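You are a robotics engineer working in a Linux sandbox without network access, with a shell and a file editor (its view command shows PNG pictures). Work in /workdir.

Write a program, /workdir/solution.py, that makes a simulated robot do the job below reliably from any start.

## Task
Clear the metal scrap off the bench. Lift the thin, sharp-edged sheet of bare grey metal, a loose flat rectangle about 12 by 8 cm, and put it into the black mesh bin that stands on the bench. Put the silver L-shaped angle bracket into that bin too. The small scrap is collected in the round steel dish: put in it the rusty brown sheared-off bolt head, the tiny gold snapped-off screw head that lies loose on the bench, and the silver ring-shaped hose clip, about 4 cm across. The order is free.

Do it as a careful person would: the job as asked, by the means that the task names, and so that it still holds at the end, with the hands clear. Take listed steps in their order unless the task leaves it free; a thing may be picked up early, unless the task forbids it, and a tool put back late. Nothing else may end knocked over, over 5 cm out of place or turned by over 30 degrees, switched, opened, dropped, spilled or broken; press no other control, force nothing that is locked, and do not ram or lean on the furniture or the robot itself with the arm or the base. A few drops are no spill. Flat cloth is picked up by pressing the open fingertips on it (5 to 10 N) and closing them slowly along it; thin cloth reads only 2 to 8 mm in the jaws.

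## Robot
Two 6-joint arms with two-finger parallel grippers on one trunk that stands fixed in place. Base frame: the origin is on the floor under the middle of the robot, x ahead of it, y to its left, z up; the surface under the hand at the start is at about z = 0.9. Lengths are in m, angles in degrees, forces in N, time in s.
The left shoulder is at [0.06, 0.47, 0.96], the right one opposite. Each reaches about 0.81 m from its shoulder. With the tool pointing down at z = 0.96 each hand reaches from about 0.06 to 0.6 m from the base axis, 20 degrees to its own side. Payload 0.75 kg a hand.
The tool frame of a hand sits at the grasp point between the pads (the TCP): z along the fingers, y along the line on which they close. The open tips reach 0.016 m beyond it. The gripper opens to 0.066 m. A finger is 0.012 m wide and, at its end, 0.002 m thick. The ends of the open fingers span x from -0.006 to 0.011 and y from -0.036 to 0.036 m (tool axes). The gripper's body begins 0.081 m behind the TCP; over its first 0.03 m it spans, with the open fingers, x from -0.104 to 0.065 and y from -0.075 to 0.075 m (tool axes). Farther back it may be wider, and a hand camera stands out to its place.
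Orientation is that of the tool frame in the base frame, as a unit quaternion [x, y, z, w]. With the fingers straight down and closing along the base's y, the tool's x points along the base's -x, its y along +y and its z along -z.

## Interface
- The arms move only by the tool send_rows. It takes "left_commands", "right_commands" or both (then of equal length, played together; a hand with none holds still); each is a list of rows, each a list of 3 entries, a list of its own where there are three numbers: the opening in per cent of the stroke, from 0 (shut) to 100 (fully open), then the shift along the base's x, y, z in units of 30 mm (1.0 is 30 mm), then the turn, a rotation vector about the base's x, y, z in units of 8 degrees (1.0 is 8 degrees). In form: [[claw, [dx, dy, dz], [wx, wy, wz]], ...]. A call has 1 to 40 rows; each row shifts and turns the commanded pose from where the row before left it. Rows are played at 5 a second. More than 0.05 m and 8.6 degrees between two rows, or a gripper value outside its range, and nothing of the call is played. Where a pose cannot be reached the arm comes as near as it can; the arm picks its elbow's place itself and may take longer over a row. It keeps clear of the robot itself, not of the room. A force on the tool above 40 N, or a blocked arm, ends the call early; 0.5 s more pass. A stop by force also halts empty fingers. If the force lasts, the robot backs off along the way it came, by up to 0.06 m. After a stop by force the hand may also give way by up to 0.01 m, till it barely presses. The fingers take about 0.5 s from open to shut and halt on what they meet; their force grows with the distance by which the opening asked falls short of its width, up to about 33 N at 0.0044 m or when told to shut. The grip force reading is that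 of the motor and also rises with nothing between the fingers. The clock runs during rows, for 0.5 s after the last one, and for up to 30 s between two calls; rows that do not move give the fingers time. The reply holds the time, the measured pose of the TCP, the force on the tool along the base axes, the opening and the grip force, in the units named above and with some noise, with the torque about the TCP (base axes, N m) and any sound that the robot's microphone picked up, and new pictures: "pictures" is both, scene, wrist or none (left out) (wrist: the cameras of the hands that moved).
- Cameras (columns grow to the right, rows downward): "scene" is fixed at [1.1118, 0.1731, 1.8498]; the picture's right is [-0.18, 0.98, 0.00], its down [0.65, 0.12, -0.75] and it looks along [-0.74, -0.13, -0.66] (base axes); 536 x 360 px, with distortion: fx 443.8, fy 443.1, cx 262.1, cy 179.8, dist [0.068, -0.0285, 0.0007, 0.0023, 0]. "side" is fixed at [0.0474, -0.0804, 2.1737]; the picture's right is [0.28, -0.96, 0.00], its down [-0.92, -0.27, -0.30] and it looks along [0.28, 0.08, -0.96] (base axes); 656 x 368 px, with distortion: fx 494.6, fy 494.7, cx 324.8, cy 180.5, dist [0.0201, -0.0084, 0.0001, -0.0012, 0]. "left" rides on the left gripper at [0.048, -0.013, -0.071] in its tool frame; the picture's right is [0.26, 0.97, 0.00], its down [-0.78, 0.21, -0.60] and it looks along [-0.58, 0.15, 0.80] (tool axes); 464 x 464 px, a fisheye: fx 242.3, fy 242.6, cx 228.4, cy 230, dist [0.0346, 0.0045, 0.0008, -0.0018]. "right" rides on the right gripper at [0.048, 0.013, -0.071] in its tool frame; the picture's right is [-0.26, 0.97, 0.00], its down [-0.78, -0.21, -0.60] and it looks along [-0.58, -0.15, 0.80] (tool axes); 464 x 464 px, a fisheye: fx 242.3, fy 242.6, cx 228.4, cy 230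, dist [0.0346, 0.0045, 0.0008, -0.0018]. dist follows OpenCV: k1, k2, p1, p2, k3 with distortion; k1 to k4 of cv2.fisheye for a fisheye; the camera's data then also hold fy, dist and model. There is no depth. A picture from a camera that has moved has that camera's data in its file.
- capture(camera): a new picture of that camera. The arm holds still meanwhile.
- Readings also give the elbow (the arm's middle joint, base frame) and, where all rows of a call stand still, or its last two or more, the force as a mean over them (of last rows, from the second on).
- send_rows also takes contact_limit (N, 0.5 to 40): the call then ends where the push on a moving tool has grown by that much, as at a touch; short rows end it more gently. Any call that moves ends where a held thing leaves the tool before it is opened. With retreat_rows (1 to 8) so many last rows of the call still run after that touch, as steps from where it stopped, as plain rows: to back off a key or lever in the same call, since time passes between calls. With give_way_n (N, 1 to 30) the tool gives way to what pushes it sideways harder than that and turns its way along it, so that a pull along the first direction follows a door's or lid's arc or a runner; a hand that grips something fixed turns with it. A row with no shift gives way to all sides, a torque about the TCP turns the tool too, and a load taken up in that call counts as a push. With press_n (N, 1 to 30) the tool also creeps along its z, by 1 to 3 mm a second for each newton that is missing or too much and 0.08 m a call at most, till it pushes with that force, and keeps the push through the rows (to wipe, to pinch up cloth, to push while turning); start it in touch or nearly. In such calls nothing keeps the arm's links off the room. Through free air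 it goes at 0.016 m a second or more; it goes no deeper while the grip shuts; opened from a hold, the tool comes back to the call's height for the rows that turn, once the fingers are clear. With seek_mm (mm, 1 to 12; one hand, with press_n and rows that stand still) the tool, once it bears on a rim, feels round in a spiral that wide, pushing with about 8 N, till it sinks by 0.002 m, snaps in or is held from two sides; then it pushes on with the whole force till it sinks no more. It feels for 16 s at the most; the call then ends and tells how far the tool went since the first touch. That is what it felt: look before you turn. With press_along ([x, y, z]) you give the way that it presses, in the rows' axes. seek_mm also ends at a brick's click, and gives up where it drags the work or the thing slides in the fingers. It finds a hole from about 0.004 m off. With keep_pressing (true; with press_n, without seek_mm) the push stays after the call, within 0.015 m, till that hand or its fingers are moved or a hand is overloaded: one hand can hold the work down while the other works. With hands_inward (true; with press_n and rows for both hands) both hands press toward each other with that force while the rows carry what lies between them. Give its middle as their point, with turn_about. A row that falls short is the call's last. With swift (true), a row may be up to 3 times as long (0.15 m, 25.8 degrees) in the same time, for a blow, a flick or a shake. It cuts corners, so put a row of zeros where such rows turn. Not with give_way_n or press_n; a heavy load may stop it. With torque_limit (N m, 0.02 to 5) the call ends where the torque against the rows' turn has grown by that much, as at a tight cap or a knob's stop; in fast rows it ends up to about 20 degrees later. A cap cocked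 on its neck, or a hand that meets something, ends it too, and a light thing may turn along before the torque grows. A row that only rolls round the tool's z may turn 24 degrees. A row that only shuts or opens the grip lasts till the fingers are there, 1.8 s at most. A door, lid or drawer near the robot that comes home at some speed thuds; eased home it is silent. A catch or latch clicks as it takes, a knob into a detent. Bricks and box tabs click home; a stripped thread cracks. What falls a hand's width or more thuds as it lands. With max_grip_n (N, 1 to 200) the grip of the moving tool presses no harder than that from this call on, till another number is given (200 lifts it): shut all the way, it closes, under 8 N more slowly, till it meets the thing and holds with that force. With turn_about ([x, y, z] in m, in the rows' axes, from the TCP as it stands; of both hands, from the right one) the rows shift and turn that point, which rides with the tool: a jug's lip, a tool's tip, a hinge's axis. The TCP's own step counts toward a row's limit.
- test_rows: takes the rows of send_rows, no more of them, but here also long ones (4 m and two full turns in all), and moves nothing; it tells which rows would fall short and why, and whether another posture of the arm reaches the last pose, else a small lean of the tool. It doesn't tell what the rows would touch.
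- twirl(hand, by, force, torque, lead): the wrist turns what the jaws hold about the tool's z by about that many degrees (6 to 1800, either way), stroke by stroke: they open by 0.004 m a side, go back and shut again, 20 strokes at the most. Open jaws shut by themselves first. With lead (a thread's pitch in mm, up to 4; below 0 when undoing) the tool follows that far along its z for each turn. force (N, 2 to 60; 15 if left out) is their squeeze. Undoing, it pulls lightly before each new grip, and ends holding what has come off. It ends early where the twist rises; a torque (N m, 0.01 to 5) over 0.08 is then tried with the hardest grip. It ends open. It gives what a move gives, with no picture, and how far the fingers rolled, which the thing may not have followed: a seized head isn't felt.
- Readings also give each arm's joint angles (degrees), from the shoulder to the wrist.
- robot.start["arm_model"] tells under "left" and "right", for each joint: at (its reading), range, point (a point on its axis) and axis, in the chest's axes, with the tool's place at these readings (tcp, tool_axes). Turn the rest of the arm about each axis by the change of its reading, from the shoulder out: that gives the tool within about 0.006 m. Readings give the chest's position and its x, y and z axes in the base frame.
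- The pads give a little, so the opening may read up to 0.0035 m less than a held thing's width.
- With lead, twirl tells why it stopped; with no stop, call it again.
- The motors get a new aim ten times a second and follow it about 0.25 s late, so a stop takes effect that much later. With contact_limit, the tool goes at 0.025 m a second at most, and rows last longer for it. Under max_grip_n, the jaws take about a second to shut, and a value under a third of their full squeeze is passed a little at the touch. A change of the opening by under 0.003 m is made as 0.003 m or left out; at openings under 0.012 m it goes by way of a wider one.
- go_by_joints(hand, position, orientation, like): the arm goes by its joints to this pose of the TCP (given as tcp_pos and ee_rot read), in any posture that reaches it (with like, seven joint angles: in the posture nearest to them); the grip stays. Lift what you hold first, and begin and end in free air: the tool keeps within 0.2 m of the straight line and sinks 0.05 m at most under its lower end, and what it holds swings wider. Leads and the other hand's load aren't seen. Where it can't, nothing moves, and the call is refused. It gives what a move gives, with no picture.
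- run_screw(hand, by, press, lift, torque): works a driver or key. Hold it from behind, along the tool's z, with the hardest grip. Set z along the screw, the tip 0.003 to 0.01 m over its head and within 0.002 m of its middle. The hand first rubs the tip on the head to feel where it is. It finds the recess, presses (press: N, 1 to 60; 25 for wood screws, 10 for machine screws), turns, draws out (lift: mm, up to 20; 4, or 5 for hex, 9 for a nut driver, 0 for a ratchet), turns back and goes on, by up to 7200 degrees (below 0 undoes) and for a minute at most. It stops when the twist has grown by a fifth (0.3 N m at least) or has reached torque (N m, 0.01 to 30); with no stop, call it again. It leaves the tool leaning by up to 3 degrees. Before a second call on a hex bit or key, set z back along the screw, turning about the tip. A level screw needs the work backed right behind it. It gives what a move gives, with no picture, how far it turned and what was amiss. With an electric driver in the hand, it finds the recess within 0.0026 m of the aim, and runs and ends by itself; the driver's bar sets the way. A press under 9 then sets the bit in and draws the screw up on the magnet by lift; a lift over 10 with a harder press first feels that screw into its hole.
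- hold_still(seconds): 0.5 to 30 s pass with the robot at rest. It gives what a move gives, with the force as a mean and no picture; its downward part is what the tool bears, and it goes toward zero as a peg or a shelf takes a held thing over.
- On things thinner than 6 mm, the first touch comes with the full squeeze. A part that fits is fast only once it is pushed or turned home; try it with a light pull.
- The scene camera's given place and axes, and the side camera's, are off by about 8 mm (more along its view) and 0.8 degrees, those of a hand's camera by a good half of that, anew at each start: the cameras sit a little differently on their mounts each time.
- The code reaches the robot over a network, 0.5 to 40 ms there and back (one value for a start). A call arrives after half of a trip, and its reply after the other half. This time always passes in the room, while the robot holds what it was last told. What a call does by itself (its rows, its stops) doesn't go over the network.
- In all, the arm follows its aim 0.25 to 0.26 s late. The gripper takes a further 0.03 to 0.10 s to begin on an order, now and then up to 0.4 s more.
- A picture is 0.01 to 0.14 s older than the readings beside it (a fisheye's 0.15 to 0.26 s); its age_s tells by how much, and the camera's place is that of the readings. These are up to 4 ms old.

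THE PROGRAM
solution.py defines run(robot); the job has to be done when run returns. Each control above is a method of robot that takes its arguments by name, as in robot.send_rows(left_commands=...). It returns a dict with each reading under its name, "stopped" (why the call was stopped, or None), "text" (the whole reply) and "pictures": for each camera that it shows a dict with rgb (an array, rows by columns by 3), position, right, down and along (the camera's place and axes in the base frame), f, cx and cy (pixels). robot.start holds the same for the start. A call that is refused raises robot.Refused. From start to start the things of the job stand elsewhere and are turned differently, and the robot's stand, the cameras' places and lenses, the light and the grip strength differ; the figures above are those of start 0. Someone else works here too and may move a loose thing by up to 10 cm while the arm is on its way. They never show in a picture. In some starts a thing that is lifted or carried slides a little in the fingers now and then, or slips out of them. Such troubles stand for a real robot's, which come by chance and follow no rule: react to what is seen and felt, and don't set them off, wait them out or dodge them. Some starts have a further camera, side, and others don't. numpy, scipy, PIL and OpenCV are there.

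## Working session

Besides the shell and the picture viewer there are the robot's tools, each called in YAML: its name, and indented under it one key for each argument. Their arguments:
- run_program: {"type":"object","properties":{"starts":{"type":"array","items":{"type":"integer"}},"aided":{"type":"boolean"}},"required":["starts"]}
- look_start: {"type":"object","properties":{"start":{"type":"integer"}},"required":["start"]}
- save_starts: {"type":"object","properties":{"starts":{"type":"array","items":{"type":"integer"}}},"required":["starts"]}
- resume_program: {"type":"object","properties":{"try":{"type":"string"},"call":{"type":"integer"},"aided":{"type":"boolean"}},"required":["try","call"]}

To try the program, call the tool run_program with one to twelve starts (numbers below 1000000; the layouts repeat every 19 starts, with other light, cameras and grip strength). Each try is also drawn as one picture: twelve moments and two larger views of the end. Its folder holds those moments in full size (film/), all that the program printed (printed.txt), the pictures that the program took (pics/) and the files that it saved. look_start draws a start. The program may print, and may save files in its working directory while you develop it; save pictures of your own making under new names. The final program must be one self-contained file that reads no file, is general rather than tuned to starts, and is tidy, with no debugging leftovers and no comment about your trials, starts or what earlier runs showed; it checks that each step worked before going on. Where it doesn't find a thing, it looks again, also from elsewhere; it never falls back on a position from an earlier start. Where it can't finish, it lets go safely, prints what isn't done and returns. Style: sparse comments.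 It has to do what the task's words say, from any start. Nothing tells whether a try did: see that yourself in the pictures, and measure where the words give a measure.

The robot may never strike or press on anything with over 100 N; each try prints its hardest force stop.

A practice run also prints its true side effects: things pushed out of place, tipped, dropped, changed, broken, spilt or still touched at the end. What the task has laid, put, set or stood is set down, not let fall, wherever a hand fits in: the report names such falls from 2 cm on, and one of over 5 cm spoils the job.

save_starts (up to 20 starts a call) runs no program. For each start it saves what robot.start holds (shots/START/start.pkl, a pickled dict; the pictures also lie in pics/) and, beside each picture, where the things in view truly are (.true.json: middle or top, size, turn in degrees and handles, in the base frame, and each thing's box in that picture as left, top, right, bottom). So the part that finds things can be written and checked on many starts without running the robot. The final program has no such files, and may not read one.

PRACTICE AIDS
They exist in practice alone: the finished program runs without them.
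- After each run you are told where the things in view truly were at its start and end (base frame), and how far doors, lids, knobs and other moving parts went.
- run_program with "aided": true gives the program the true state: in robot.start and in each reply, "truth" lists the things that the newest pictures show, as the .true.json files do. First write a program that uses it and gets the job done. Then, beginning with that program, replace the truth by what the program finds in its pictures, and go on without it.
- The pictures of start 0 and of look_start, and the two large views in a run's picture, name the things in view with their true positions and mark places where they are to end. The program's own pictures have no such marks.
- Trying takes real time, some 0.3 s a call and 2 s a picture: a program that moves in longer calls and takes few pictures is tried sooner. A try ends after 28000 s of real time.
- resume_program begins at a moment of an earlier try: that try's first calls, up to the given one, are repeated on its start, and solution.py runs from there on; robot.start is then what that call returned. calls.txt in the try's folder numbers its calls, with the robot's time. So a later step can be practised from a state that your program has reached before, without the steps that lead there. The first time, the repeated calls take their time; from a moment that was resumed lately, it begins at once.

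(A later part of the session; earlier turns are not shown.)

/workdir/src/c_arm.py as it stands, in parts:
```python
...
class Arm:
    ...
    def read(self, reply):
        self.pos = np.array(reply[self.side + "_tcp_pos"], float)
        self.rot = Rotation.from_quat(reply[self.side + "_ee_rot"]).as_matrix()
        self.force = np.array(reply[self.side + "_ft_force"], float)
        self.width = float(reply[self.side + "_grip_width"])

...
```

```bash
cd /workdir && cat src/b_see.py src/d_scout.py
```

```text
# ---------------------------------------------------------------- pictures

WOOD_TINT = np.array([0.19, 0.28])
OUT_OF_VIEW = -1000.0
FINGER = np.array([[x * s, y, z] for s in (-1, 1) for x, y, z in (
    (0.008, 0, 0.017), (0.008, 0.004, 0.017), (0.026, 0, -0.04), (0.022, 0.026, -0.03),
    (0.02, 0, -0.075), (0.02, 0.04, -0.075))])
FINGER_CORNER = np.array([[0.0075, -STROKE / 2, TIP], [0.0075, STROKE / 2, TIP]])


class Camera:
    def __init__(self, picture):
        self.pos = np.array(picture["position"], float)
        u, _, vt = np.linalg.svd(np.array([picture["right"], picture["down"], picture["along"]], float).T)
        self.axes = u @ vt
        self.focus = np.array([picture["f"], picture.get("fy", picture["f"])], float)
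        self.middle = np.array([picture["cx"], picture["cy"]], float)
        self.dist = np.r_[picture.get("dist", []), np.zeros(5)][:5]
        self.fisheye = picture.get("model") == "fisheye"

    def project(self, pts):
        x, y, z = np.moveaxis((pts - self.pos) @ self.axes, -1, 0)
        k = self.dist
        if self.fisheye:
            r = np.hypot(x, y) + 1e-9
            t = np.arctan2(r, z)
            t2 = t * t
            s = t * (1 + t2 * (k[0] + t2 * (k[1] + t2 * (k[2] + t2 * k[3])))) / r
            plane, seen = np.stack([x * s, y * s], -1), t < 1.5
        else:
            x, y = x / np.maximum(z, 1e-3), y / np.maximum(z, 1e-3)
            r2 = np.minimum(x * x + y * y, 2.0)
            s = 1 + r2 * (k[0] + r2 * (k[1] + r2 * k[4]))
            plane = np.stack([x * s + 2 * k[2] * x * y + k[3] * (r2 + 2 * x * x),
                              y * s + 2 * k[3] * x * y + k[2] * (r2 + 2 * y * y)], -1)
            seen = r2 < 1.5
        return np.where(seen[..., None], plane * self.focus + self.middle, OUT_OF_VIEW)


class View(Camera):
    """A picture as maps of how it differs from the bench's wood: light, grey, gold, metal and black."""

    def __init__(self, picture, room, wood=None, hand=None, mount=np.zeros(3), balls=()):
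        super().__init__(picture)
        self.room, self.hand = room, hand
        rgb = np.asarray(picture["rgb"], np.float32)[..., :3]
        hidden = np.zeros(rgb.shape[:2], np.uint8)
        if hand is not None:
            self.pos = self.pos + hand[1] @ mount
            self.hide_fingers(hidden, *hand)
        for centre, radius in balls:
            u, v = self.project(centre)
            cv2.circle(hidden, (int(u), int(v)), int(self.focus[0] * radius / norm(centre - self.pos)) + 2, 1, -1)
        self.clear = (hidden == 0).astype(np.float32)
        soft = np.log(cv2.GaussianBlur(rgb, (0, 0), 0.8) + 4.0)
        self.light = np.log(cv2.GaussianBlur(rgb, (0, 0), 0.5).mean(-1) + 4.0)
        red, yellow = soft[..., 0] - soft[..., 1], soft[..., 1] - soft[..., 2]
        top = at(grid(np.arange(room.edge + 0.04, 0.7, 0.01), np.arange(-0.7, 0.7, 0.01)), BENCH)
        samples = np.stack([self.sample(m, top) for m in (red, yellow, self.light)], -1)
        samples = samples[np.isfinite(samples).all(-1)]
        self.wood = commonest_colour(samples) if wood is None else wood
        alike = samples[(np.abs(samples - self.wood) < [0.1, 0.1, 1.0]).all(-1)]
        wood = np.median(alike, 0) if len(alike) > 40 else self.wood
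        self.light = self.light - np.float32(wood[2])
        red, yellow = red - np.float32(wood[0]), yellow - np.float32(wood[1])
        a, b = (WOOD_TINT / (WOOD_TINT @ WOOD_TINT)).tolist()
        self.tint = -(red * a + yellow * b)
        self.grey = ramp(self.tint, 0.25, 0.75)
        self.gold = yellow - red
        self.metal = self.grey * ramp(self.light, -0.55, -0.2)
        self.black = 0.6 * np.clip(self.tint, 0, 1) - self.light

    def hide_fingers(self, hidden, pos, rot, width):
        rows, cols = np.indices(hidden.shape)
        hidden[np.hypot(cols - self.middle[0], rows - self.middle[1]) > 1.08 * self.focus[0]] = 1
        hidden[rows > self.middle[1] + 0.62 * self.focus[1]] = 1
        t = np.linspace(0, 1, 6)[:, None, None, None]
        hull = (FINGER[:, None] * t + FINGER[None] * (1 - t)).reshape(-1, 3) + [0, width / 2, 0]
        for side in (-1, 1):
            uv = self.project(pos + (hull * [1, side, 1]) @ rot.T)
            outline = cv2.convexHull(uv[uv[:, 0] > OUT_OF_VIEW].astype(np.int32))
            cv2.fillConvexPoly(hidden, outline, 1)
            cv2.polylines(hidden, [outline], True, 1, 5)

    def without(self, pts):
        """The same picture with the area that the points span left out."""
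        view, uv = copy.copy(self), self.project(pts)
        outline = cv2.convexHull(uv[uv[:, 0] > OUT_OF_VIEW].astype(np.int32))
        view.clear = cv2.fillConvexPoly(self.clear.copy(), outline, 0)
        return view

    def sample(self, layer, pts):
        """The layer's values where the points show; NaN where they are hidden or out of the picture."""
        return self.lookup(layer, self.project(pts))

    def lookup(self, layer, uv):
        count = uv[..., 0].size
        flat = np.resize(uv.reshape(-1, 2), (-(-count // 1024) * 1024, 2)).reshape(-1, 1024, 2).astype(np.float32)
        values, clear = (cv2.remap(m, flat, None, cv2.INTER_LINEAR) for m in (layer, self.clear))
        return np.where(clear > 0.99, values, np.nan).ravel()[:count].reshape(uv.shape[:-1])

    def brought_down(self, fit):
        """Where the line of sight to x, y and a height above the bench meets the bench."""
        height = self.pos[2] - BENCH
        return self.pos[:2] + (fit[:2] - self.pos[:2]) * height / (height - fit[2])

    def pixel_size(self, pts):
        """Rough length on the bench that one pixel covers there."""
        reach = norm(pts - self.pos)
        return reach / self.focus[0] * np.sqrt(reach / np.maximum(self.pos[2] - pts[..., 2], 0.01))


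def commonest_colour(samples):
    """The colour of the bench's wood in this camera, whatever its cast."""
    light = samples[samples[:, 2] > np.percentile(samples[:, 2], 80) - 0.6]
    alike = norm(light[::len(light) // 100 + 1, None, :2] - light[:, :2]) < 0.05
    return np.median(light[alike[np.argmax(alike.sum(1))]], 0)


def ramp(values, low, high):
    return np.clip((values - low) / (high - low), 0, 1)


def behind_bin(room, eye, pts):
    """Whether the line of sight to the points passes through the bin."""
    if room.bin is None:
        return np.zeros(pts.shape[:-1], bool)
    ray = pts - eye
    first = np.clip((eye[2] - BENCH - BIN_HEIGHT) / np.maximum(-ray[..., 2], 1e-6), 0, 1)
    t = np.clip(ray[..., :2] @ (room.bin - eye[:2]) / (norm(ray[..., :2]) ** 2 + 1e-9), first, 1)
    nearest = eye + t[..., None] * ray
    return norm(nearest[..., :2] - room.bin) < BIN_FOOT + (BIN_RIM - BIN_FOOT) * (nearest[..., 2] - BENCH) / BIN_HEIGHT


def mean_seen(values, least=0.5):
    """Mean over the last axis, discounted where less than the given share of it was seen."""
    seen = np.isfinite(values).sum(-1)
    return np.nansum(values, -1) / np.maximum(seen, least * values.shape[-1])


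def climb(score, start, steps, rounds=4):
    """Pattern search; score takes rows of parameters."""
    best, steps = np.array(start, float), np.array(steps, float)
    moves = grid(*[(0, -1, 1) if s else (0,) for s in steps])
    for _ in range(rounds):
        for _ in range(8):
            values = score(best + moves * steps)
            pick = int(np.argmax(values))
            best = best + moves[pick] * steps
            if pick == 0:
                break
        steps /= 2
    return best, float(values[pick])


def peaks(places, values, apart, count):
    order, chosen = np.argsort(-values), []
    while len(order) and len(chosen) < count:
        chosen.append(order[0])
        order = order[norm(places[order, :2] - places[order[0], :2]) > apart]
    return chosen


def area(near, span, step):
    ticks = np.arange(-span, span + step / 2, step)
    return np.asarray(near)[:2] + grid(ticks, ticks)


def camera_mount(picture, pos, rot, brightest):
    """How far the hand's camera sits from its given place, from where the open fingertips show."""
    cam = Camera(picture)
    corners = pos + FINGER_CORNER @ rot.T
    seen = []
    for corner in corners:
        here, middle, back = cam.project(np.array([corner, corners.mean(0), corner - 0.012 * rot[:, 0]]))
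        outward = (middle - here) / norm(middle - here) + (here - back) / norm(here - back)
        patch = cv2.resize(cv2.getRectSubPix(brightest, (71, 71), tuple(here.tolist())), None, fx=3, fy=3)
        low, high = np.percentile(patch, [2, 75])
        if high < 2 * low + 10:
            return None
        labels, count = ndimage.label(patch < low + 0.4 * (high - low))
        finger = np.argwhere(labels == 1 + np.argmax(np.bincount(labels.ravel())[1:]))[:, ::-1]
        seen.append(here + (finger[np.argsort(finger @ outward)[-5:]].mean(0) - 106) / 3)
    fit = optimize.least_squares(lambda d: (cam.project(corners - rot @ d) - seen).ravel(), np.zeros(3), x_scale=0.001)
    return fit.x if np.abs(fit.fun).max() < 4 and norm(fit.x) < 0.025 else None



# ---------------------------------------------------------------- keeping track

FINDERS = {"clip": find_clip, "bolt": find_bolt, "screw": find_screw, "bracket": find_bracket, "sheet": find_sheet}
BULK = {"clip": (0.029, 0.012), "bolt": (0.009, 0.009), "screw": (0.006, 0.008), "bracket": (0.033, 0.05)}


def likeliest(readings):
    values, doubts = zip(*readings)
    return np.average(values, 0, np.power(doubts, -2.0))


class Scout:
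    """Takes the pictures and keeps the best knowledge of where everything is."""

    def __init__(self, robot, room, arms):
        self.robot, self.room, self.arms = robot, room, arms
        self.leads, self.misleads = dict.fromkeys(FINDERS), {name: [] for name in FINDERS}
        self.edges, self.dish_doubt = [], 1.0
        self.in_scene, self.scene_errors = {}, [(np.zeros(2), 0.016)]
        self.open_jaws, self.mounts, self.first_views = {arm: [] for arm in arms}, {}, {}
        self.stations = []
        self.cells = at(grid(np.arange(0.22, 0.63, 0.025), np.arange(-0.72, 0.73, 0.025)), BENCH)
        self.unseen = self.likely = np.exp(-norm((self.cells[:, :2] - [0.3, 0.0]) / [0.25, 0.6]) ** 2)

    def begin(self):
        pictures = self.robot.start["pictures"]
        for camera in ("scene", "side"):
            if camera in pictures:
                self.overview(camera, pictures[camera])
        for arm in self.arms:
            self.scan(arm, self.hand_view(arm, pictures.get(arm.side)), FINDERS)

    def view(self, camera, picture, **setting):
        first = self.first_views.get(camera)
        view = View(picture, self.room, first and first.wood, **setting)
        self.first_views.setdefault(camera, view)
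        return view

    def fixed_view(self, camera, picture=None):
        picture = picture or self.robot.capture(camera=camera)["pictures"][camera]
        balls = [ball for arm in self.arms for ball in zip(*arm.spheres(arm.inverse(arm.pos, arm.rot)[0]))]
        return self.view(camera, picture, balls=balls)

    def hand_view(self, arm, picture=None):
        if picture is None:
            arm.read(self.robot.hold_still(seconds=0.5))
            picture = self.robot.capture(camera=arm.side)["pictures"][arm.side]
        shots = self.open_jaws[arm]
        if arm.width > STROKE - 0.001 and (len(shots) < 4 or arm not in self.mounts):
            shots.append(np.asarray(picture["rgb"], np.float32)[..., :3].mean(-1))
            mount = camera_mount(picture, arm.pos, arm.rot, np.max(shots, 0))
            if mount is not None:
                self.mounts[arm] = mount
        return self.view(arm.side, picture, hand=(arm.pos, arm.rot, arm.width), mount=self.mounts.get(arm, np.zeros(3)))

    def overview(self, camera="scene", picture=None):
        """Finds the edge, the bin, the dish and the sheet in a fixed camera's picture."""
        view, middle = self.fixed_view(camera, picture), np.array([0.3, 0.0])
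        self.note_edge(find_edge(view, 0.0, 0.5), 0.02)
        self.note_bin(find_bin(view, middle, 0.6), camera)
        self.note_dish(find_dish(view, middle, 0.6), camera)
        self.note("sheet", find_sheet(view, middle, 0.6))

    def note_edge(self, edge, doubt):
        if edge[2] > 0.85 and abs(edge[1]) < 0.15:
            self.edges.append((edge[0], doubt))
            self.room.edge = likeliest(self.edges)

    def place_bin(self, name, seen, camera):
        """The bin is followed in the scene camera, whose error is learnt from what other cameras show too."""
        if camera == "scene":
            self.in_scene[name] = seen.xy
        elif name in self.in_scene and norm(self.in_scene[name] - seen.xy) < 0.04:
            self.scene_errors.append((self.in_scene[name] - seen.xy, seen.doubt))
        if "bin" in self.in_scene:
            self.room.bin = self.in_scene["bin"] - likeliest(self.scene_errors)

    def note_bin(self, seen, camera=None):
        if seen is not None:
            self.room.bin = seen.xy
            self.place_bin("bin", seen, camera)

    def note_dish(self, seen, camera=None):
        if seen is None:
            return
        self.place_bin("dish", seen, camera)
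        moved = self.room.dish is not None and norm(seen.xy - self.room.dish) > 2 * (seen.doubt + self.dish_doubt)
        if seen.doubt < self.dish_doubt or (moved and seen.quality > 0.75):
            self.room.dish, self.dish_doubt = seen.xy, seen.doubt

    def bin_moved(self):
        seen = find_bin(self.fixed_view("scene"), self.room.bin, 0.14)
        LOG("check bin", seen and (seen.xy.round(3), round(seen.quality, 2)), self.in_scene, self.room.bin.round(3))
        if seen is None or norm(seen.xy - self.in_scene.get("bin", self.room.bin)) < 0.025:
            return False
        self.note_bin(seen, "scene")
        return True

    def surroundings(self, view):
        """Brings the edge, the bin and the dish up to date from a hand's picture."""
        room, here = self.room, view.hand[0]
        if view.pos[0] > room.edge:
            reach = norm(here - [room.edge, here[1], BENCH])
            self.note_edge(find_edge(view, here[1], 0.12, (room.edge - 0.06, room.edge + 0.06)), 0.003 + 0.06 * reach)
        if room.bin is None:
            self.note_bin(find_bin(view, here, 0.35))
        self.note_dish(find_dish(view, *((here, 0.35) if room.dish is None else (room.dish, 0.13))))

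    def on_bench(self, sightings):
        room = self.room
        return [s for s in sightings if s.xy[0] > room.edge - 0.01 - s.doubt
                and any(norm(s.xy - arm.shoulder[:2]) < REACH for arm in self.arms)
                and (room.dish is None or norm(s.xy - room.dish) > DISH_RIM - 0.005)
                and (room.bin is None or norm(s.xy - room.bin) > BIN_FOOT - 0.01)]

    def trust(self, name, seen):
        if seen is None:
            return -1.0
        return seen.quality - 6 * seen.doubt - 0.25 * sum(norm(seen.xy - xy) < 0.035 for xy in self.misleads[name])

    def sees(self, name):
        return self.trust(name, self.leads[name]) > 0.45

    def note(self, name, sightings):
        self.set_lead(name, max([self.leads[name]] + self.on_bench(sightings), key=lambda s: self.trust(name, s)))

    def set_lead(self, name, seen):
        self.leads[name] = seen
        self.room.lumps.pop(name, None)
        if seen is not None and name in BULK:
            self.room.lumps[name] = (seen.xy, *BULK[name])

    def lose(self, name, near):
        """Forgets a thing's place, so that the next search begins round there."""
        self.set_lead(name, None)
        self.stations = []
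        self.unseen = 0.2 * self.likely + np.exp(-(norm(self.cells[:, :2] - near[:2]) / 0.13) ** 2)

    def shows(self, arm, pos, rot, pts):
        """Which of the points the open hand's camera has in view, for one pose or for rows of them."""
        view = self.first_views[arm.side]
        from_pos, from_rot, _ = view.hand
        return np.isfinite(view.sample(view.clear, from_pos + (pts - pos[..., None, :]) @ rot @ from_rot.T))

    def vantage(self, arms, pos, rot, pts, cost=0.0, margin=0.04):
        """Of the given arms and poses, those that show the points best."""
        costs = np.array([cost + arm.rate(pos, rot, margin=margin) + norm(pos - arm.pos)
                          + 15 * (1 - self.shows(arm, pos, rot, pts).mean(-1)) for arm in arms])
        which, i = np.unravel_index(np.argmin(costs), costs.shape)
        if not np.isfinite(costs[which, i]):
            raise Setback("no hand gets to a place to look from")
        return arms[which], pos[i], rot[i]

    def in_sight(self, arm, pos, rot):
        """Which cells of the bench the open hand's camera shows well from a pose."""
        eye = pos + rot @ HAND_EYE
        return (self.shows(arm, pos, rot, self.cells) & ~behind_bin(self.room, eye, self.cells)
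                & (norm(self.cells - eye) < 0.33) & (self.cells[:, 0] > self.room.edge - 0.02))

    def scan(self, arm, view, names):
        self.surroundings(view)
        for name in names:
            self.note(name, FINDERS[name](view, arm.pos, 0.25))
        self.unseen = np.where(self.in_sight(arm, arm.pos, arm.rot), 0.2, 1.0) * self.unseen

    def next_station(self):
        """The arm and pose that show most of what has been seen least."""
        options = []
        farthest = self.room.edge + 0.03 if self.room.bin is None else 0.6
        for arm in self.arms:
            x, y, swing, lean = grid(np.arange(self.room.edge + 0.02, farthest, 0.075), np.arange(-0.6, 0.61, 0.1),
                                     [-70, -35, 0, 35, 70], [-10, 5, 20]).T
            pos = at(np.c_[x, y], BENCH + TIP + 0.15)
            rot = tool_frame(bearing(pos - arm.shoulder) + swing, lean)
            cost = arm.rate(pos, rot, margin=0.05)
            for i in np.flatnonzero(np.isfinite(cost)):
                repeats = sum(norm(pos[i] - p) < 0.11 and norm(turn_between(r, rot[i])) < 40 for p, r in self.stations)
                effort = 1 + 0.1 * cost[i] + 0.5 * norm(pos[i] - arm.pos) + 2 * repeats
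                options.append((self.unseen @ self.in_sight(arm, pos[i], rot[i]) / effort, arm, pos[i], rot[i]))
        return max(options, key=lambda option: option[0])[1:]

    def search(self, names, looks=14):
        """Looks over the bench, from ever new places, till the named things and both containers are found."""
        for look in range(looks):
            missing = [name for name in names if self.trust(name, self.leads[name]) < 0.55 - 0.02 * look]
            if not missing and self.room.bin is not None and self.room.dish is not None:
                return
            arm, pos, rot = self.next_station()
            self.stations.append((pos, rot))
            arm.go(pos, rot)
            self.scan(arm, self.hand_view(arm), names)
            LOG("search", arm.side, pos.round(2), {n: (s.xy.round(3), round(s.quality, 2)) for n, s in self.leads.items() if s and n in names})

    def spot(self, view, name, near, span, floor=BENCH):
        """The thing as a hand's picture shows it close by, or None."""
        found = FINDERS[name](view, near, span) if floor == BENCH else FINDERS[name](view, near, span, floor)
        found = [s for s in found if norm(s.xy - near[:2]) < span]
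        return max(self.on_bench(found) if floor == BENCH else found, key=lambda s: s.quality, default=None)

    def steady(self, arm, name):
        """Looks till the thing is seen twice in the same place, since someone may be moving it."""
        expected, last = self.leads[name].xy, None
        for _ in range(5):
            view = self.hand_view(arm)
            seen = self.spot(view, name, expected, 0.15)
            LOG("steady", name, seen and (seen.xy.round(4), round(seen.quality, 2), round(seen.yaw), seen.lie))
            if seen and last and norm(seen.xy - last.xy) < 0.004:
                self.surroundings(view)
                self.set_lead(name, seen)
                return seen, view
            last = seen or last
        self.misleads[name].append(expected)
        self.lose(name, expected)
        raise Setback("the %s is not where it was seen" % name)
```

```bash
cd /workdir && cat src/b_things.py dev/log.py dev/rv.py dev/f.sh
```

```text
# ---------------------------------------------------------------- finding things

def box_faces(low, high):
    """Corners of a box's faces, in the order -x, +x, -y, +y, -z, +z."""
    square = [(0, 0), (0, 1), (1, 1), (1, 0)]
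    picks = [[np.roll([side, a, b], axis) for a, b in square] for axis in range(3) for side in (0, 1)]
    return np.where(picks, high, low)


BRACKET_FACES = np.array([box_faces([0, -LEG_WIDTH / 2, 0], [x, LEG_WIDTH / 2, z])
                          for x, z in ((LEG, 0.003), (0.003, LEG))])
BRACKET_LIES = {"flat": np.eye(3), "on edge": turn(0, 90), "tent": turn(1, 135)}


class Sighting:
    """A thing's place as one picture shows it; quality runs up to about 1, doubt is in metres."""

    def __init__(self, view, xy, quality, yaw=0.0, lie=None):
        self.xy, self.quality, self.yaw, self.lie = np.array(xy[:2], float), quality, yaw, lie
        self.doubt = 0.02 if view.hand is None else 0.003 + 0.06 * norm(at(xy, BENCH) - view.hand[0])


def find_edge(view, near_y, span, x_range=(0.17, 0.42)):
    """The bench's near edge as its x at near_y, its slope and a quality."""
    ys = np.linspace(-span, span, 60)
    wood = (1 - view.grey) * ramp(view.light, -0.6, -0.25)

    def score(p, gap):
        line = np.stack([p[:, :1] + p[:, 1:] * ys, np.broadcast_to(near_y + ys, (len(p), len(ys)))], -1)
        inner, outer = (view.project(at(line + [s * gap, 0], BENCH)) for s in (1, -1))
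        step = ramp(view.lookup(view.light, inner) - view.lookup(view.light, outer), 0, 0.35)
        step = np.maximum(step, view.lookup(view.grey - view.metal, outer))
        return mean_seen(view.lookup(wood, inner) * step, 0.4)

    gap = max(0.003, 1.5 * view.pixel_size(np.array([view.room.edge, near_y, BENCH])))
    tried = grid(np.arange(*x_range, gap * 0.7), np.arange(-0.2, 0.21, 0.7 * gap / span))
    best, quality = climb(lambda p: score(p, gap), tried[np.argmax(score(tried, gap))], [gap / 2, gap / span / 2], 2)
    best, _ = climb(lambda p: score(p, gap / 4), best, [gap / 3, gap / span / 3], 3)
    return best[0], best[1], quality


def find_bin(view, near, span):
    ring = circle(48)

    def foot(p, gap):
        centre = p[:, None, :2]
        far = ((centre + BIN_FOOT * ring - view.pos[:2]) * ring).sum(-1) > 0
        z = BENCH + BIN_BAND * far + p[:, 2:]
        inner, outer = (view.sample(view.black, at(centre + (BIN_FOOT + s * gap) * ring, z)) for s in (-1, 1))
        return mean_seen(ramp(inner - outer, 0.05, 0.55), 0.5)

    def rim(p):
        pts = p[:, None] + at(BIN_RIM * ring, BENCH + BIN_HEIGHT)
        across = np.cross(at(ring[:, ::-1] * [-1, 1], 0.0), pts - view.pos)
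        across *= 0.01 / norm(across)[..., None]
        inner, on, outer = (view.sample(view.black, pts + s * across) for s in (-1, 0, 1))
        return mean_seen(ramp(on - np.maximum(inner, outer), 0, 0.5), 0.35)

    def score(p, gap):
        return (foot(p, gap) + rim(p)) / 2 if view.hand is None else foot(p, gap)

    tried = at(area(near, span, 0.006), 0.0)
    tried = tried[tried[:, 0] > view.room.edge + BIN_FOOT - 0.02]
    tried = tried[mean_seen(view.sample(view.black, at(tried[:, None, :2] + 0.07 * circle(8), BENCH)) - 0.5, 0.1) >= 0]
    if not len(tried):
        return None
    fits = [climb(lambda p: score(p, 0.006), tried[i], [0.004, 0.004, 0.004], 3)
            for i in peaks(tried, score(tried, 0.01), 0.03, 4)]
    best, quality = max(fits, key=lambda f: f[1] - 2 * abs(f[0][2]))
    if quality < 0.55 or abs(best[2]) > 0.05:
        return None
    return Sighting(view, view.brought_down(best), quality)


def find_dish(view, near, span):
    ring = circle(40)

    def score(p, gap):
        z = np.broadcast_to(BENCH + DISH_HEIGHT + p[:, 2:], (len(p), len(ring)))
        core, inner, outer = (view.sample(view.grey, at(p[:, None, :2] + r * ring, z))
                              for r in (0.04, DISH_RIM - gap, DISH_RIM + gap + 0.002))
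        return mean_seen(inner - outer, 0.5) * mean_seen(core, 0.2)

    tried = at(area(near, span, 0.007), 0.0)
    tried = tried[tried[:, 0] > view.room.edge + 0.04]
    if view.room.bin is not None:
        tried = tried[norm(tried[:, :2] - view.room.bin) > BIN_FOOT + 0.05]
    tried = tried[mean_seen(view.sample(view.metal, at(tried[:, None, :2] + 0.04 * circle(12), BENCH + 0.03)), 0.2) > 0.25]
    if not len(tried):
        return None
    gap = max(0.003, 1.5 * view.pixel_size(at(near, BENCH)))
    fits = [climb(lambda p: score(p, min(gap, 0.006)), tried[i], [0.004, 0.004, 0.004 * (view.hand is not None)], 3)
            for i in peaks(tried, score(tried, 0.009), 0.03, 3)]
    best, quality = max(fits, key=lambda f: f[1])
    return Sighting(view, best, quality) if quality > 0.6 and abs(best[2]) < 0.03 else None


def sheet_outline(p, inset):
    """Points round the sheet for rows of x, y, scale and yaw."""
    long, short = np.linspace(-0.85, 0.85, 12), np.linspace(-0.8, 0.8, 8)
    unit = np.vstack([np.c_[long, np.full(12, s)] for s in (-1, 1)] + [np.c_[np.full(8, s), short] for s in (-1, 1)])
    flat = unit * (p[:, 2, None, None] * SHEET / 2 - inset)
    return at(p[:, None, :2], 0.0) + at(flat, BENCH + 0.002) @ np.swapaxes(turn(2, p[:, 3]), -1, -2)


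def find_sheet(view, near, span):
    def score(p, gap):
        inner, outer = (view.sample(view.metal, sheet_outline(p, s * gap)) for s in (1, -1))
        return mean_seen(inner - outer, 0.65)

    places = area(near, span, 0.008)
    places = places[mean_seen(view.sample(view.metal, at(places[:, None] + 0.028 * circle(8), BENCH))) > 0.8]
    places = places[places[:, 0] > view.room.edge - 0.03]
    if not len(places):
        return []
    tried = np.array([[x, y, 1, yaw] for x, y in places for yaw in range(0, 180, 10)], float)
    fits = []
    for i in peaks(tried, score(tried, 0.008), 0.03, 3):
        gap = max(0.0015, 1.2 * view.pixel_size(at(tried[i], BENCH)))
        steps = np.array([0.003, 0.003, 0.04 * (view.hand is not None), 3])
        rough, _ = climb(lambda p: score(p, 4 * gap) + score(p, 2 * gap) + score(p, gap), tried[i], steps, 2)
        fine, _ = climb(lambda p: score(p, 2 * gap) + score(p, gap) + score(p, gap / 2), rough, steps / 2, 3)
        fits.append((fine, score(fine[None], max(2 * gap, 0.004))[0]))
    best, quality = max(fits, key=lambda f: f[1])
    if quality < 0.72 or abs(best[2] - 1) > 0.2:
        return []
    sheet = Sighting(view, best, quality, wrap(best[3], 180))
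    sheet.info = [best[2]]
    return [sheet]


class TopView:
    """Part of a picture redrawn as if seen from straight above."""

    def __init__(self, view, near, span, z, step=0.001):
        places = area(near, span, step)
        side = int(round(math.sqrt(len(places))))
        self.view, self.step, self.places = view, step, places.reshape(side, side, 2)
        pts = at(self.places, z)
        self.uv = view.project(pts)
        self.uv[behind_bin(view.room, view.pos, pts) | (view.pixel_size(pts) > 0.0024)] = OUT_OF_VIEW

    def layer(self, values):
        return self.view.lookup(values, self.uv)

    def slope(self, values):
        """The layer's gradient as complex numbers."""
        along_x, along_y = np.gradient(self.layer(values))
        return along_x + 1j * along_y

    def ring_mean(self, field, inner, outer, order=0, sector=360):
        """Mean over a ring round each cell; of order 1 and 2, how far the field lies along the radius."""
        ticks = np.arange(-int(outer / self.step) - 1, int(outer / self.step) + 2) * self.step
        arm = ticks[:, None] + 1j * ticks
        ring = (np.abs(arm) >= inner) & (np.abs(arm) <= outer) & (np.abs(np.angle(arm, True)) <= sector / 2)
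        kernel = ring * np.exp(1j * order * np.angle(arm)) / ring.sum()
        known = np.nan_to_num(field)
        real, imag, seen = (cv2.filter2D(m.astype(np.float32), -1, k.astype(np.float32), borderType=cv2.BORDER_CONSTANT)
                            for m, k in ((known.real, kernel.real), (known.imag, kernel.imag),
                                         (np.isfinite(field), np.abs(kernel))))
        return (real + imag) / np.maximum(seen, 0.75)

    def strongest(self, response, least, apart=0.015):
        strong = response > least
        places, values = self.places[strong], response[strong]
        for i in peaks(places, values, apart, 10):
            weights = np.maximum(values - 0.85 * values[i], 0) * (norm(places - places[i]) < 0.005)
            yield weights @ places / weights.sum(), float(values[i])


def around(view, layer, xy, z, radii, count=24):
    """The layer's values on circles round a place, one row for each radius."""
    return view.sample(layer, at(xy + np.array(radii)[:, None, None] * circle(count), z))


def share(condition, values):
    return condition.sum() / max(np.isfinite(values).sum(), 1)


def middling(values):
    values = values[np.isfinite(values)]
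    return float(np.median(values)) if len(values) else np.nan


def find_screw(view, near, span, floor=BENCH):
    z, found = floor + 0.003, []
    top = TopView(view, near, span, z)
    glare = ramp(view.tint, 0, 0.6) * ramp(view.light, 0, 0.3)
    brass = np.minimum((view.gold + 0.09 * np.clip(view.tint, 0, 1)) * (1 + 2 * glare), 0.4 - 0.3 * np.minimum(glare, 0.6))
    yellow = top.layer(np.where(view.tint < 0.6 + 0.25 * glare, brass, np.minimum(brass, 0)))
    spot = top.ring_mean(yellow, 0, 0.004) - top.ring_mean(np.maximum(yellow, 0), 0.01, 0.016)
    for xy, _ in top.strongest(spot, 0.05):
        close = norm(top.places - xy) < 0.009
        base = max(middling(around(view, brass, xy, z, (0.012, 0.016))), 0)
        peak = np.nanpercentile(yellow[close], 92) - base
        blob = close & (yellow > base + peak / 2)
        beyond = around(view, brass, xy, z, (0.012, 0.016, 0.022))
        size = blob.sum() * top.step ** 2
        shine = middling(around(view, view.light, xy, z, (0.002, 0.0035)))
        peak += 0.25 * np.clip(shine, -0.6, 0.4)
        if peak > 0.14 and 3e-5 < size < 1.9e-4 and share(beyond > base + peak / 2, beyond) < 0.06:
            found.append(Sighting(view, top.places[blob].mean(0), min(1.0, peak / 0.3) * np.isfinite(beyond).mean()))
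            found[-1].info = [peak, size * 1e4, shine]
    return found


def find_bolt(view, near, span, floor=BENCH):
    z, found = floor + 0.004, []
    top = TopView(view, near, span, z)
    contrast = view.light if floor == BENCH else view.tint
    slope = top.slope(contrast)
    whole, far_side = (top.ring_mean(slope / np.hypot(np.abs(slope), 0.03), 0.006, 0.0095, 1, sector)
                       for sector in (360, 230))
    brink = view.room.edge + 0.028
    for xy, roundness in top.strongest(np.where(top.places[..., 0] < brink, far_side, whole), 0.62):
        inner, light, tint, gold = (middling(around(view, m, xy, z, (0.001, 0.003, 0.0045)))
                                    for m in (contrast, view.light, view.tint, view.gold))
        on_top = (circle(24)[:, 0] > -0.1) | (xy[0] > brink)
        outer, metal, grey = (around(view, m, xy, z, radii)[:, on_top] for m, radii in (
            (contrast, (0.0115, 0.014)), (view.metal, (0.007, 0.011)), (view.grey, (0.012,))))
        depth = middling(outer) - inner
        rusty = 0.18 < depth and light > -1.5 and -0.25 < tint < 0.4 and -0.25 < gold < -0.02
        core, rim = (middling(outer) - middling(around(view, contrast, xy, z, (r,))) for r in (0.0015, 0.0055))
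        apart = share(outer > inner + 0.5 * depth, outer)
        on_wood = share(metal > 0.6, metal) < 0.15 and middling(grey) < 0.5
        if rusty and apart > 0.8 and (floor > BENCH or (on_wood and rim > 0.55 * core)):
            found.append(Sighting(view, xy, roundness * apart))
            found[-1].info = [roundness, depth, tint, gold, apart, light, middling(outer)]
    return found


def find_clip(view, near, span, floor=BENCH):
    z, found = floor + 0.009, []
    top = TopView(view, near, span, z)
    slopes = top.slope(view.light), 0.4 * top.slope(view.tint)
    edges = sum(s * s for s in slopes) / (sum(np.abs(s) ** 2 for s in slopes) + 0.025 ** 2)
    outline = top.ring_mean(edges, CLIP_RADIUS - 0.002, CLIP_RADIUS + 0.002, 2)
    for xy, roundness in top.strongest(outline, 0.48):
        hole = around(view, view.grey, xy, z, (0.004, 0.009, 0.013))
        beside = np.nan_to_num(around(view, view.metal, xy, z, (0.023, 0.025, 0.027), 72)).mean(0)
        beyond = np.nan_to_num(around(view, view.metal, xy, z, (0.036,), 72)).mean(0)
        housing = ndimage.gaussian_filter1d(beside - beyond, 3, mode="wrap")
        if floor > BENCH or (share(hole < 0.5, hole) > 0.85 and housing.max() > 0.2):
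            found.append(Sighting(view, xy, roundness, 5.0 * np.argmax(housing)))
            found[-1].info = [roundness, share(hole < 0.5, hole), housing.max(), beside.mean()]
    return found


def bracket_points(pts, lie, xy, yaw):
    """Places points of the bracket, given from its fold with the legs along x and z, as it lies on the bench."""
    rot = turn(2, yaw) @ BRACKET_LIES[lie]
    outline = np.array([[x, y, z] for x, z in ((0, 0), (LEG, 0), (0, LEG)) for y in (-LEG_WIDTH / 2, LEG_WIDTH / 2)])
    lying = outline @ BRACKET_LIES[lie].T
    middle = np.r_[(lying.min(0) + lying.max(0))[:2] / 2, lying[:, 2].min()]
    return pts @ rot.T + at(xy, BENCH) - turn(2, yaw) @ middle


def draw_bracket(eye, lie, xy, yaw, step, half):
    """Top-view stencils of the bracket: faces that must look grey, faces that may mirror the wood, and edges."""
    faces = bracket_points(BRACKET_FACES, lie, xy, yaw)
    middles = faces.mean(2)
    normals = middles - middles.mean(1, keepdims=True)
    flat = eye[:2] + (faces[..., :2] - eye[:2]) * (eye[2] - BENCH) / (eye[2] - faces[..., 2:])
    outlines = np.round(((flat - xy) / step + half)[..., ::-1] * 16).astype(np.int32)
    facing = ((eye - middles) * normals).sum(-1) / norm(normals)
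    kinds, edges = np.zeros((2, 2 * half + 1, 2 * half + 1), np.uint8)
    for leg in np.argsort([-facing[0, 5], -facing[1, 1]]):
        for face in np.flatnonzero(facing[leg] > 0):
            grey = normals[leg, face, 2] > 0.8 * norm(normals[leg, face]) or (lie, leg, face) == ("flat", 1, 1)
            cv2.fillConvexPoly(kinds, outlines[leg, face], 1 if grey else 2, shift=4)
            cv2.fillConvexPoly(edges, outlines[leg, face], 0, shift=4)
            cv2.polylines(edges, [outlines[leg, face]], True, 1, shift=4)
    return [m.astype(np.float32) for m in (kinds == 1, kinds == 2, edges)]


def fit_bracket(view, near):
    step, half, slack = 0.002, 38, 15
    top = TopView(view, near, (half + slack) * step, BENCH, step)
    slope = np.hypot(np.abs(top.slope(view.light)), 0.5 * np.abs(top.slope(view.tint)))
    grey, edge = top.layer(view.grey), slope / np.hypot(slope, 0.06)
    maps = [np.nan_to_num(m).astype(np.float32) for m in (2 * grey - 1, 0.6 * grey - 0.05, 3 * (edge - 0.6), -grey)]

    def match(lie, xy, yaw):
        stencils = draw_bracket(view.pos, lie, xy, yaw, step, half)
        body = stencils[0] + stencils[1]
        stencils.append(cv2.dilate(body, np.ones((9, 9))) - cv2.dilate(body, np.ones((3, 3))))
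        scores = sum(cv2.matchTemplate(m, s, cv2.TM_CCORR) for m, s in zip(maps, stencils))
        i, j = np.unravel_index(np.argmax(scores), scores.shape)
        return scores[i, j], lie, top.places[i + half, j + half], yaw, (i, j), stencils

    def best_of(poses, count):
        return sorted((match(*pose) for pose in poses), key=lambda fit: -fit[0])[:count]

    fits = best_of([(lie, near, yaw) for lie in BRACKET_LIES for yaw in range(0, 360, 12)], 8)
    for spread, count in ((6, 3), (3, 1), (1.5, 1)):
        fits = best_of([(lie, xy, yaw + k * spread) for _, lie, xy, yaw, *_ in fits for k in (-1, 0, 1)], count)
    score, lie, xy, yaw, (i, j), stencils = fits[0]
    window = np.s_[i:i + 2 * half + 1, j:j + 2 * half + 1]
    on_faces, on_edges, wood_round = (mean_seen(m[window][stencils[k] > 0], least) if stencils[k].any() else 0.0
                                      for m, k, least in ((grey, 0, 0.8), (edge, 2, 0.8), (1 - grey, 3, 0.7)))
    bracket = Sighting(view, xy, math.sqrt(on_faces) * on_edges * wood_round ** 2, wrap(yaw), lie)
    bracket.info = [score, on_faces, on_edges, wood_round, list(BRACKET_LIES).index(lie)]
    return bracket


def find_bracket(view, near, span):
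    for sheet in find_sheet(view, near, span + 0.08):
        view = view.without(sheet_outline(np.array([[*sheet.xy, 1, sheet.yaw]]), -0.004)[0])
    top = TopView(view, near, span + 0.05, BENCH + 0.005, 0.002)
    metal = top.layer(view.metal)
    lump = top.ring_mean(metal, 0, 0.018) * top.ring_mean(1 - top.layer(view.grey), 0.025, 0.06) ** 2
    lump[np.abs(top.places - near[:2]).max(-1) > span] = 0
    lump[top.places[..., 0] < view.room.edge] = 0
    fits = [fit_bracket(view, xy) for xy, _ in itertools.islice(top.strongest(lump, 0.08, 0.05), 3)]
    return [fit for fit in fits if fit.quality > 0.42]


_LOG = []
_N = [0]
def LOG(*a):
    _LOG.append("%d " % _N[0] + " ".join(str(x) for x in a).replace("np.float64", "").replace("array", "").replace("(", "").replace(")", ""))
class _Robot:
    def __init__(self, r): self._r = r; self.start = r.start; self.Refused = r.Refused
    def __getattr__(self, k):
        f = getattr(self._r, k)
        def g(**kw):
            _N[0] += 1
            r = f(**kw)
            for key in r:
                if ("sound" in key or "heard" in key) and r[key]: LOG("SOUND", key, r[key])
            return r
        return g
_run = run
def run(robot):
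    np.set_printoptions(suppress=True, linewidth=200)
    import builtins, traceback, pickle
    views = {}
    init = View.__init__
    def keep(self, picture, room, wood=None, hand=None, mount=np.zeros(3), balls=()):
        init(self, picture, room, wood, hand, mount, balls)
        if wood is None: LOG("wood", self.wood.round(3))
        views[_N[0]] = dict(pic={k: v for k, v in picture.items() if k not in ("rgb", "truth")}, room=dict(room.__dict__), wood=wood, hand=hand, mount=mount, balls=balls)
    View.__init__ = keep
    def pr(*a):
        LOG("PRINT", *a); builtins.print(*a)
    globals()["print"] = pr
    try:
        _run(_Robot(robot))
    except Exception:
        LOG(traceback.format_exc()); builtins.print(traceback.format_exc()[-300:])
    open("log.txt", "w").write("\n".join(_LOG) + "\n")
    pickle.dump(views, open("views.pkl", "wb"))
import pickle,json,glob,os,sys,numpy as np,cv2
exec(''.join(open('/workdir/src/'+f).read() for f in('a_geom.py','b_see.py','b_things.py','c_arm.py','d_scout.py','e_job.py')))
np.set_printoptions(suppress=True,linewidth=200,precision=3)
def files(run):
    d=glob.glob('/workdir/runs/'+run)[0]
    V=pickle.load(open(d+'/views.pkl','rb')); V.pop(0,None)
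    F=sorted(f for f in glob.glob(d+'/pics/*.png') if not os.path.basename(f).startswith('000'))
    F.sort(key=lambda f:int(os.path.basename(f).split('_')[0]))
    return {k:(f,V[k]) for k,f in zip(sorted(V),F)}
def view(item):
    f,v=item
    pic=dict(v['pic'],rgb=cv2.imread(f)[...,::-1].copy()); room=Room(); room.__dict__.update(v['room'])
    w=View(pic,room,v.get('wood'),v['hand'],v['mount'],v['balls']); w.rgb=pic['rgb']; return w
def sheet(ims,cols,out='/workdir/pics/a.png'):
    h=max(i.shape[0] for i in ims); w=max(i.shape[1] for i in ims)
    M=np.zeros(((len(ims)+cols-1)//cols*h,cols*w,3),np.uint8)
    for k,i in enumerate(ims): M[k//cols*h:k//cols*h+i.shape[0],k%cols*w:k%cols*w+i.shape[1]]=i if i.ndim==3 else i[...,None]
    cv2.imwrite(out,M[...,::-1])
if __name__=='__main__':
    # rv.py cols scale crop run:a,b,c-d ...
    cols,sc,crop=int(sys.argv[1]),float(sys.argv[2]),int(sys.argv[3]); ims=[]
    for a in sys.argv[4:]:
        run,ks=a.split(':'); F=files(run)
        for r in ks.split(','):
            lo,hi=(list(map(int,r.split('-')))*2)[:2]
            for k in F:
                if lo<=k<=hi:
                    im=cv2.imread(F[k][0])[...,::-1]
                    if crop: im=im[232-crop:232+crop,232-crop:232+crop]
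                    im=cv2.resize(im,None,fx=sc,fy=sc,interpolation=cv2.INTER_CUBIC if sc>1 else cv2.INTER_AREA)
                    cv2.putText(im,f'{run[-7:]}:{k}',(3,14),0,0.5,(0,255,0),1); ims.append(im)
    sheet(ims,cols)
#!/bin/sh
# f.sh run before after : context of setbacks
grep -v " feel \|check bin" /workdir/runs/$1/log.txt | grep "^[0-9]" | grep -B${2:-6} -A${3:-4} "PRINT Set" | cut -c1-170
```

```bash
cd /workdir && awk '$1>=66 && $1<=95' runs/019_start203/log.txt | cut -c1-170; grep -h "^[0-9]* aim" runs/019_*/log.txt | head -5; python - <<'EOF'
import re,glob
# z changes between successive aims that follow a miss
import numpy as np
dz=[]
for f in sorted(glob.glob('/workdir/runs/01[6-9]_*/log.txt')):
    L=open(f).read().split('\n')
    prev=None
    for i,l in enumerate(L):
        if ' aim ' in l and i+1<len(L) and ' miss ' in L[i+1]:
            z=float(re.findall(r'\[([^\]]*)\]',l)[0].split()[2])
            if prev is not None and prev[0]==i-2: dz.append((round((z-prev[1])*1e3,1),f.split('/')[-2],l.split()[0]))
            prev=(i,z)
print(len(dz)); print(sorted(dz)[-12:]); print(sorted(dz)[:4])
EOF
```

```text
67 aim clip [0.4328 0.0843 0.9423] [0.4341, 0.0844], 0.8, 90
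67 feel 26.3 [ -16.9 -942.3   -6.9] [1.6 1.  0. ]
68 feel 21.8 [ -14.2 -937.8    3.9] [-0.3  1.3  0. ]
69 feel 14.5 [ -16.6 -930.5    4.5] [ 0.1 -0.4  0. ]
70 feel 13.0 [ -15.1 -929.     3.5] [-0.4  0.1  0. ]
71 feel 12.0 [ -13.1 -928.     4.6] [-0.9  0.6  0. ]
72 feel 7.1 [ -15.  -923.1    4.1] [-0.5  0.   0. ]
73 feel 3.6 [ -15.5 -919.6    4.2] [-0.4 -0.4  0. ]
74 feel 1.7 [ -14.4 -917.7    5.7] [-0.1 -0.5  0. ]
75 feel 1.6 [ -11.5 -917.6    8. ] [-0.3 -0.4  0. ]
76 feel 1.6 [  -8.5 -917.6   10.1] [-0.2 -0.6  0. ]
79 aim clip [0.4332 0.0875 0.9184] [0.4349, 0.0835], 0.71, 90
79 miss [ 2.4 -2.6 -0.2]
82 aim clip [0.4368 0.0835 0.9286] [0.4335, 0.0771], 0.62, 90
82 miss [ 6.   1.5 -0.1]
85 aim clip [0.4333 0.0786 0.9285] [0.4316, 0.0752], 0.63, 85
85 miss [ 2.7  0.8 -0. ]
88 aim clip [0.4327 0.076  0.9282] [0.4316, 0.075 ], 0.64, 85
88 miss [0.2 0.8 0. ]
89 gentle 0.0 [-0.4  0.8  3.2]
89 PRINT Setback: the jaws missed the clip.
93 hover clip left 3.9 [0.431 0.074 0.916] 0.0 -112.0 0
17 aim clip [0.3846 0.363  0.9556] [0.3843, 0.3613], 0.63, 140
20 aim clip [0.385  0.361  0.9471] [0.3842, 0.3612], 0.55, 140
32 aim clip [0.3854 0.3613 0.9178] [0.3829, 0.3606], 0.5, 140
55 aim bolt [0.2608 0.3578 0.9636] [0.2565, 0.3579], 0.87, 0
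58 aim bolt [0.2574 0.3595 0.9411] [0.2553, 0.3569], 0.8, 0
22
[(0.0, '019_start196', '160'), (0.0, '019_start196', '163'), (0.0, '019_start199', '187'), (0.0, '019_start199', '190'), (0.1, '017_start131', '70'), (0.1, '018_start138', '54'), (0.1, '019_start194', '88'), (0.1, '019_start199', '193'), (0.2, '017_start127', '55'), (0.2, '017_start131', '73'), (0.9, '017_start127', '52'), (10.2, '019_start203', '82')]
[(-0.3, '019_start203', '88'), (-0.1, '016_start13', '228'), (-0.1, '017_start123', '35'), (-0.1, '018_start138', '51')]
```

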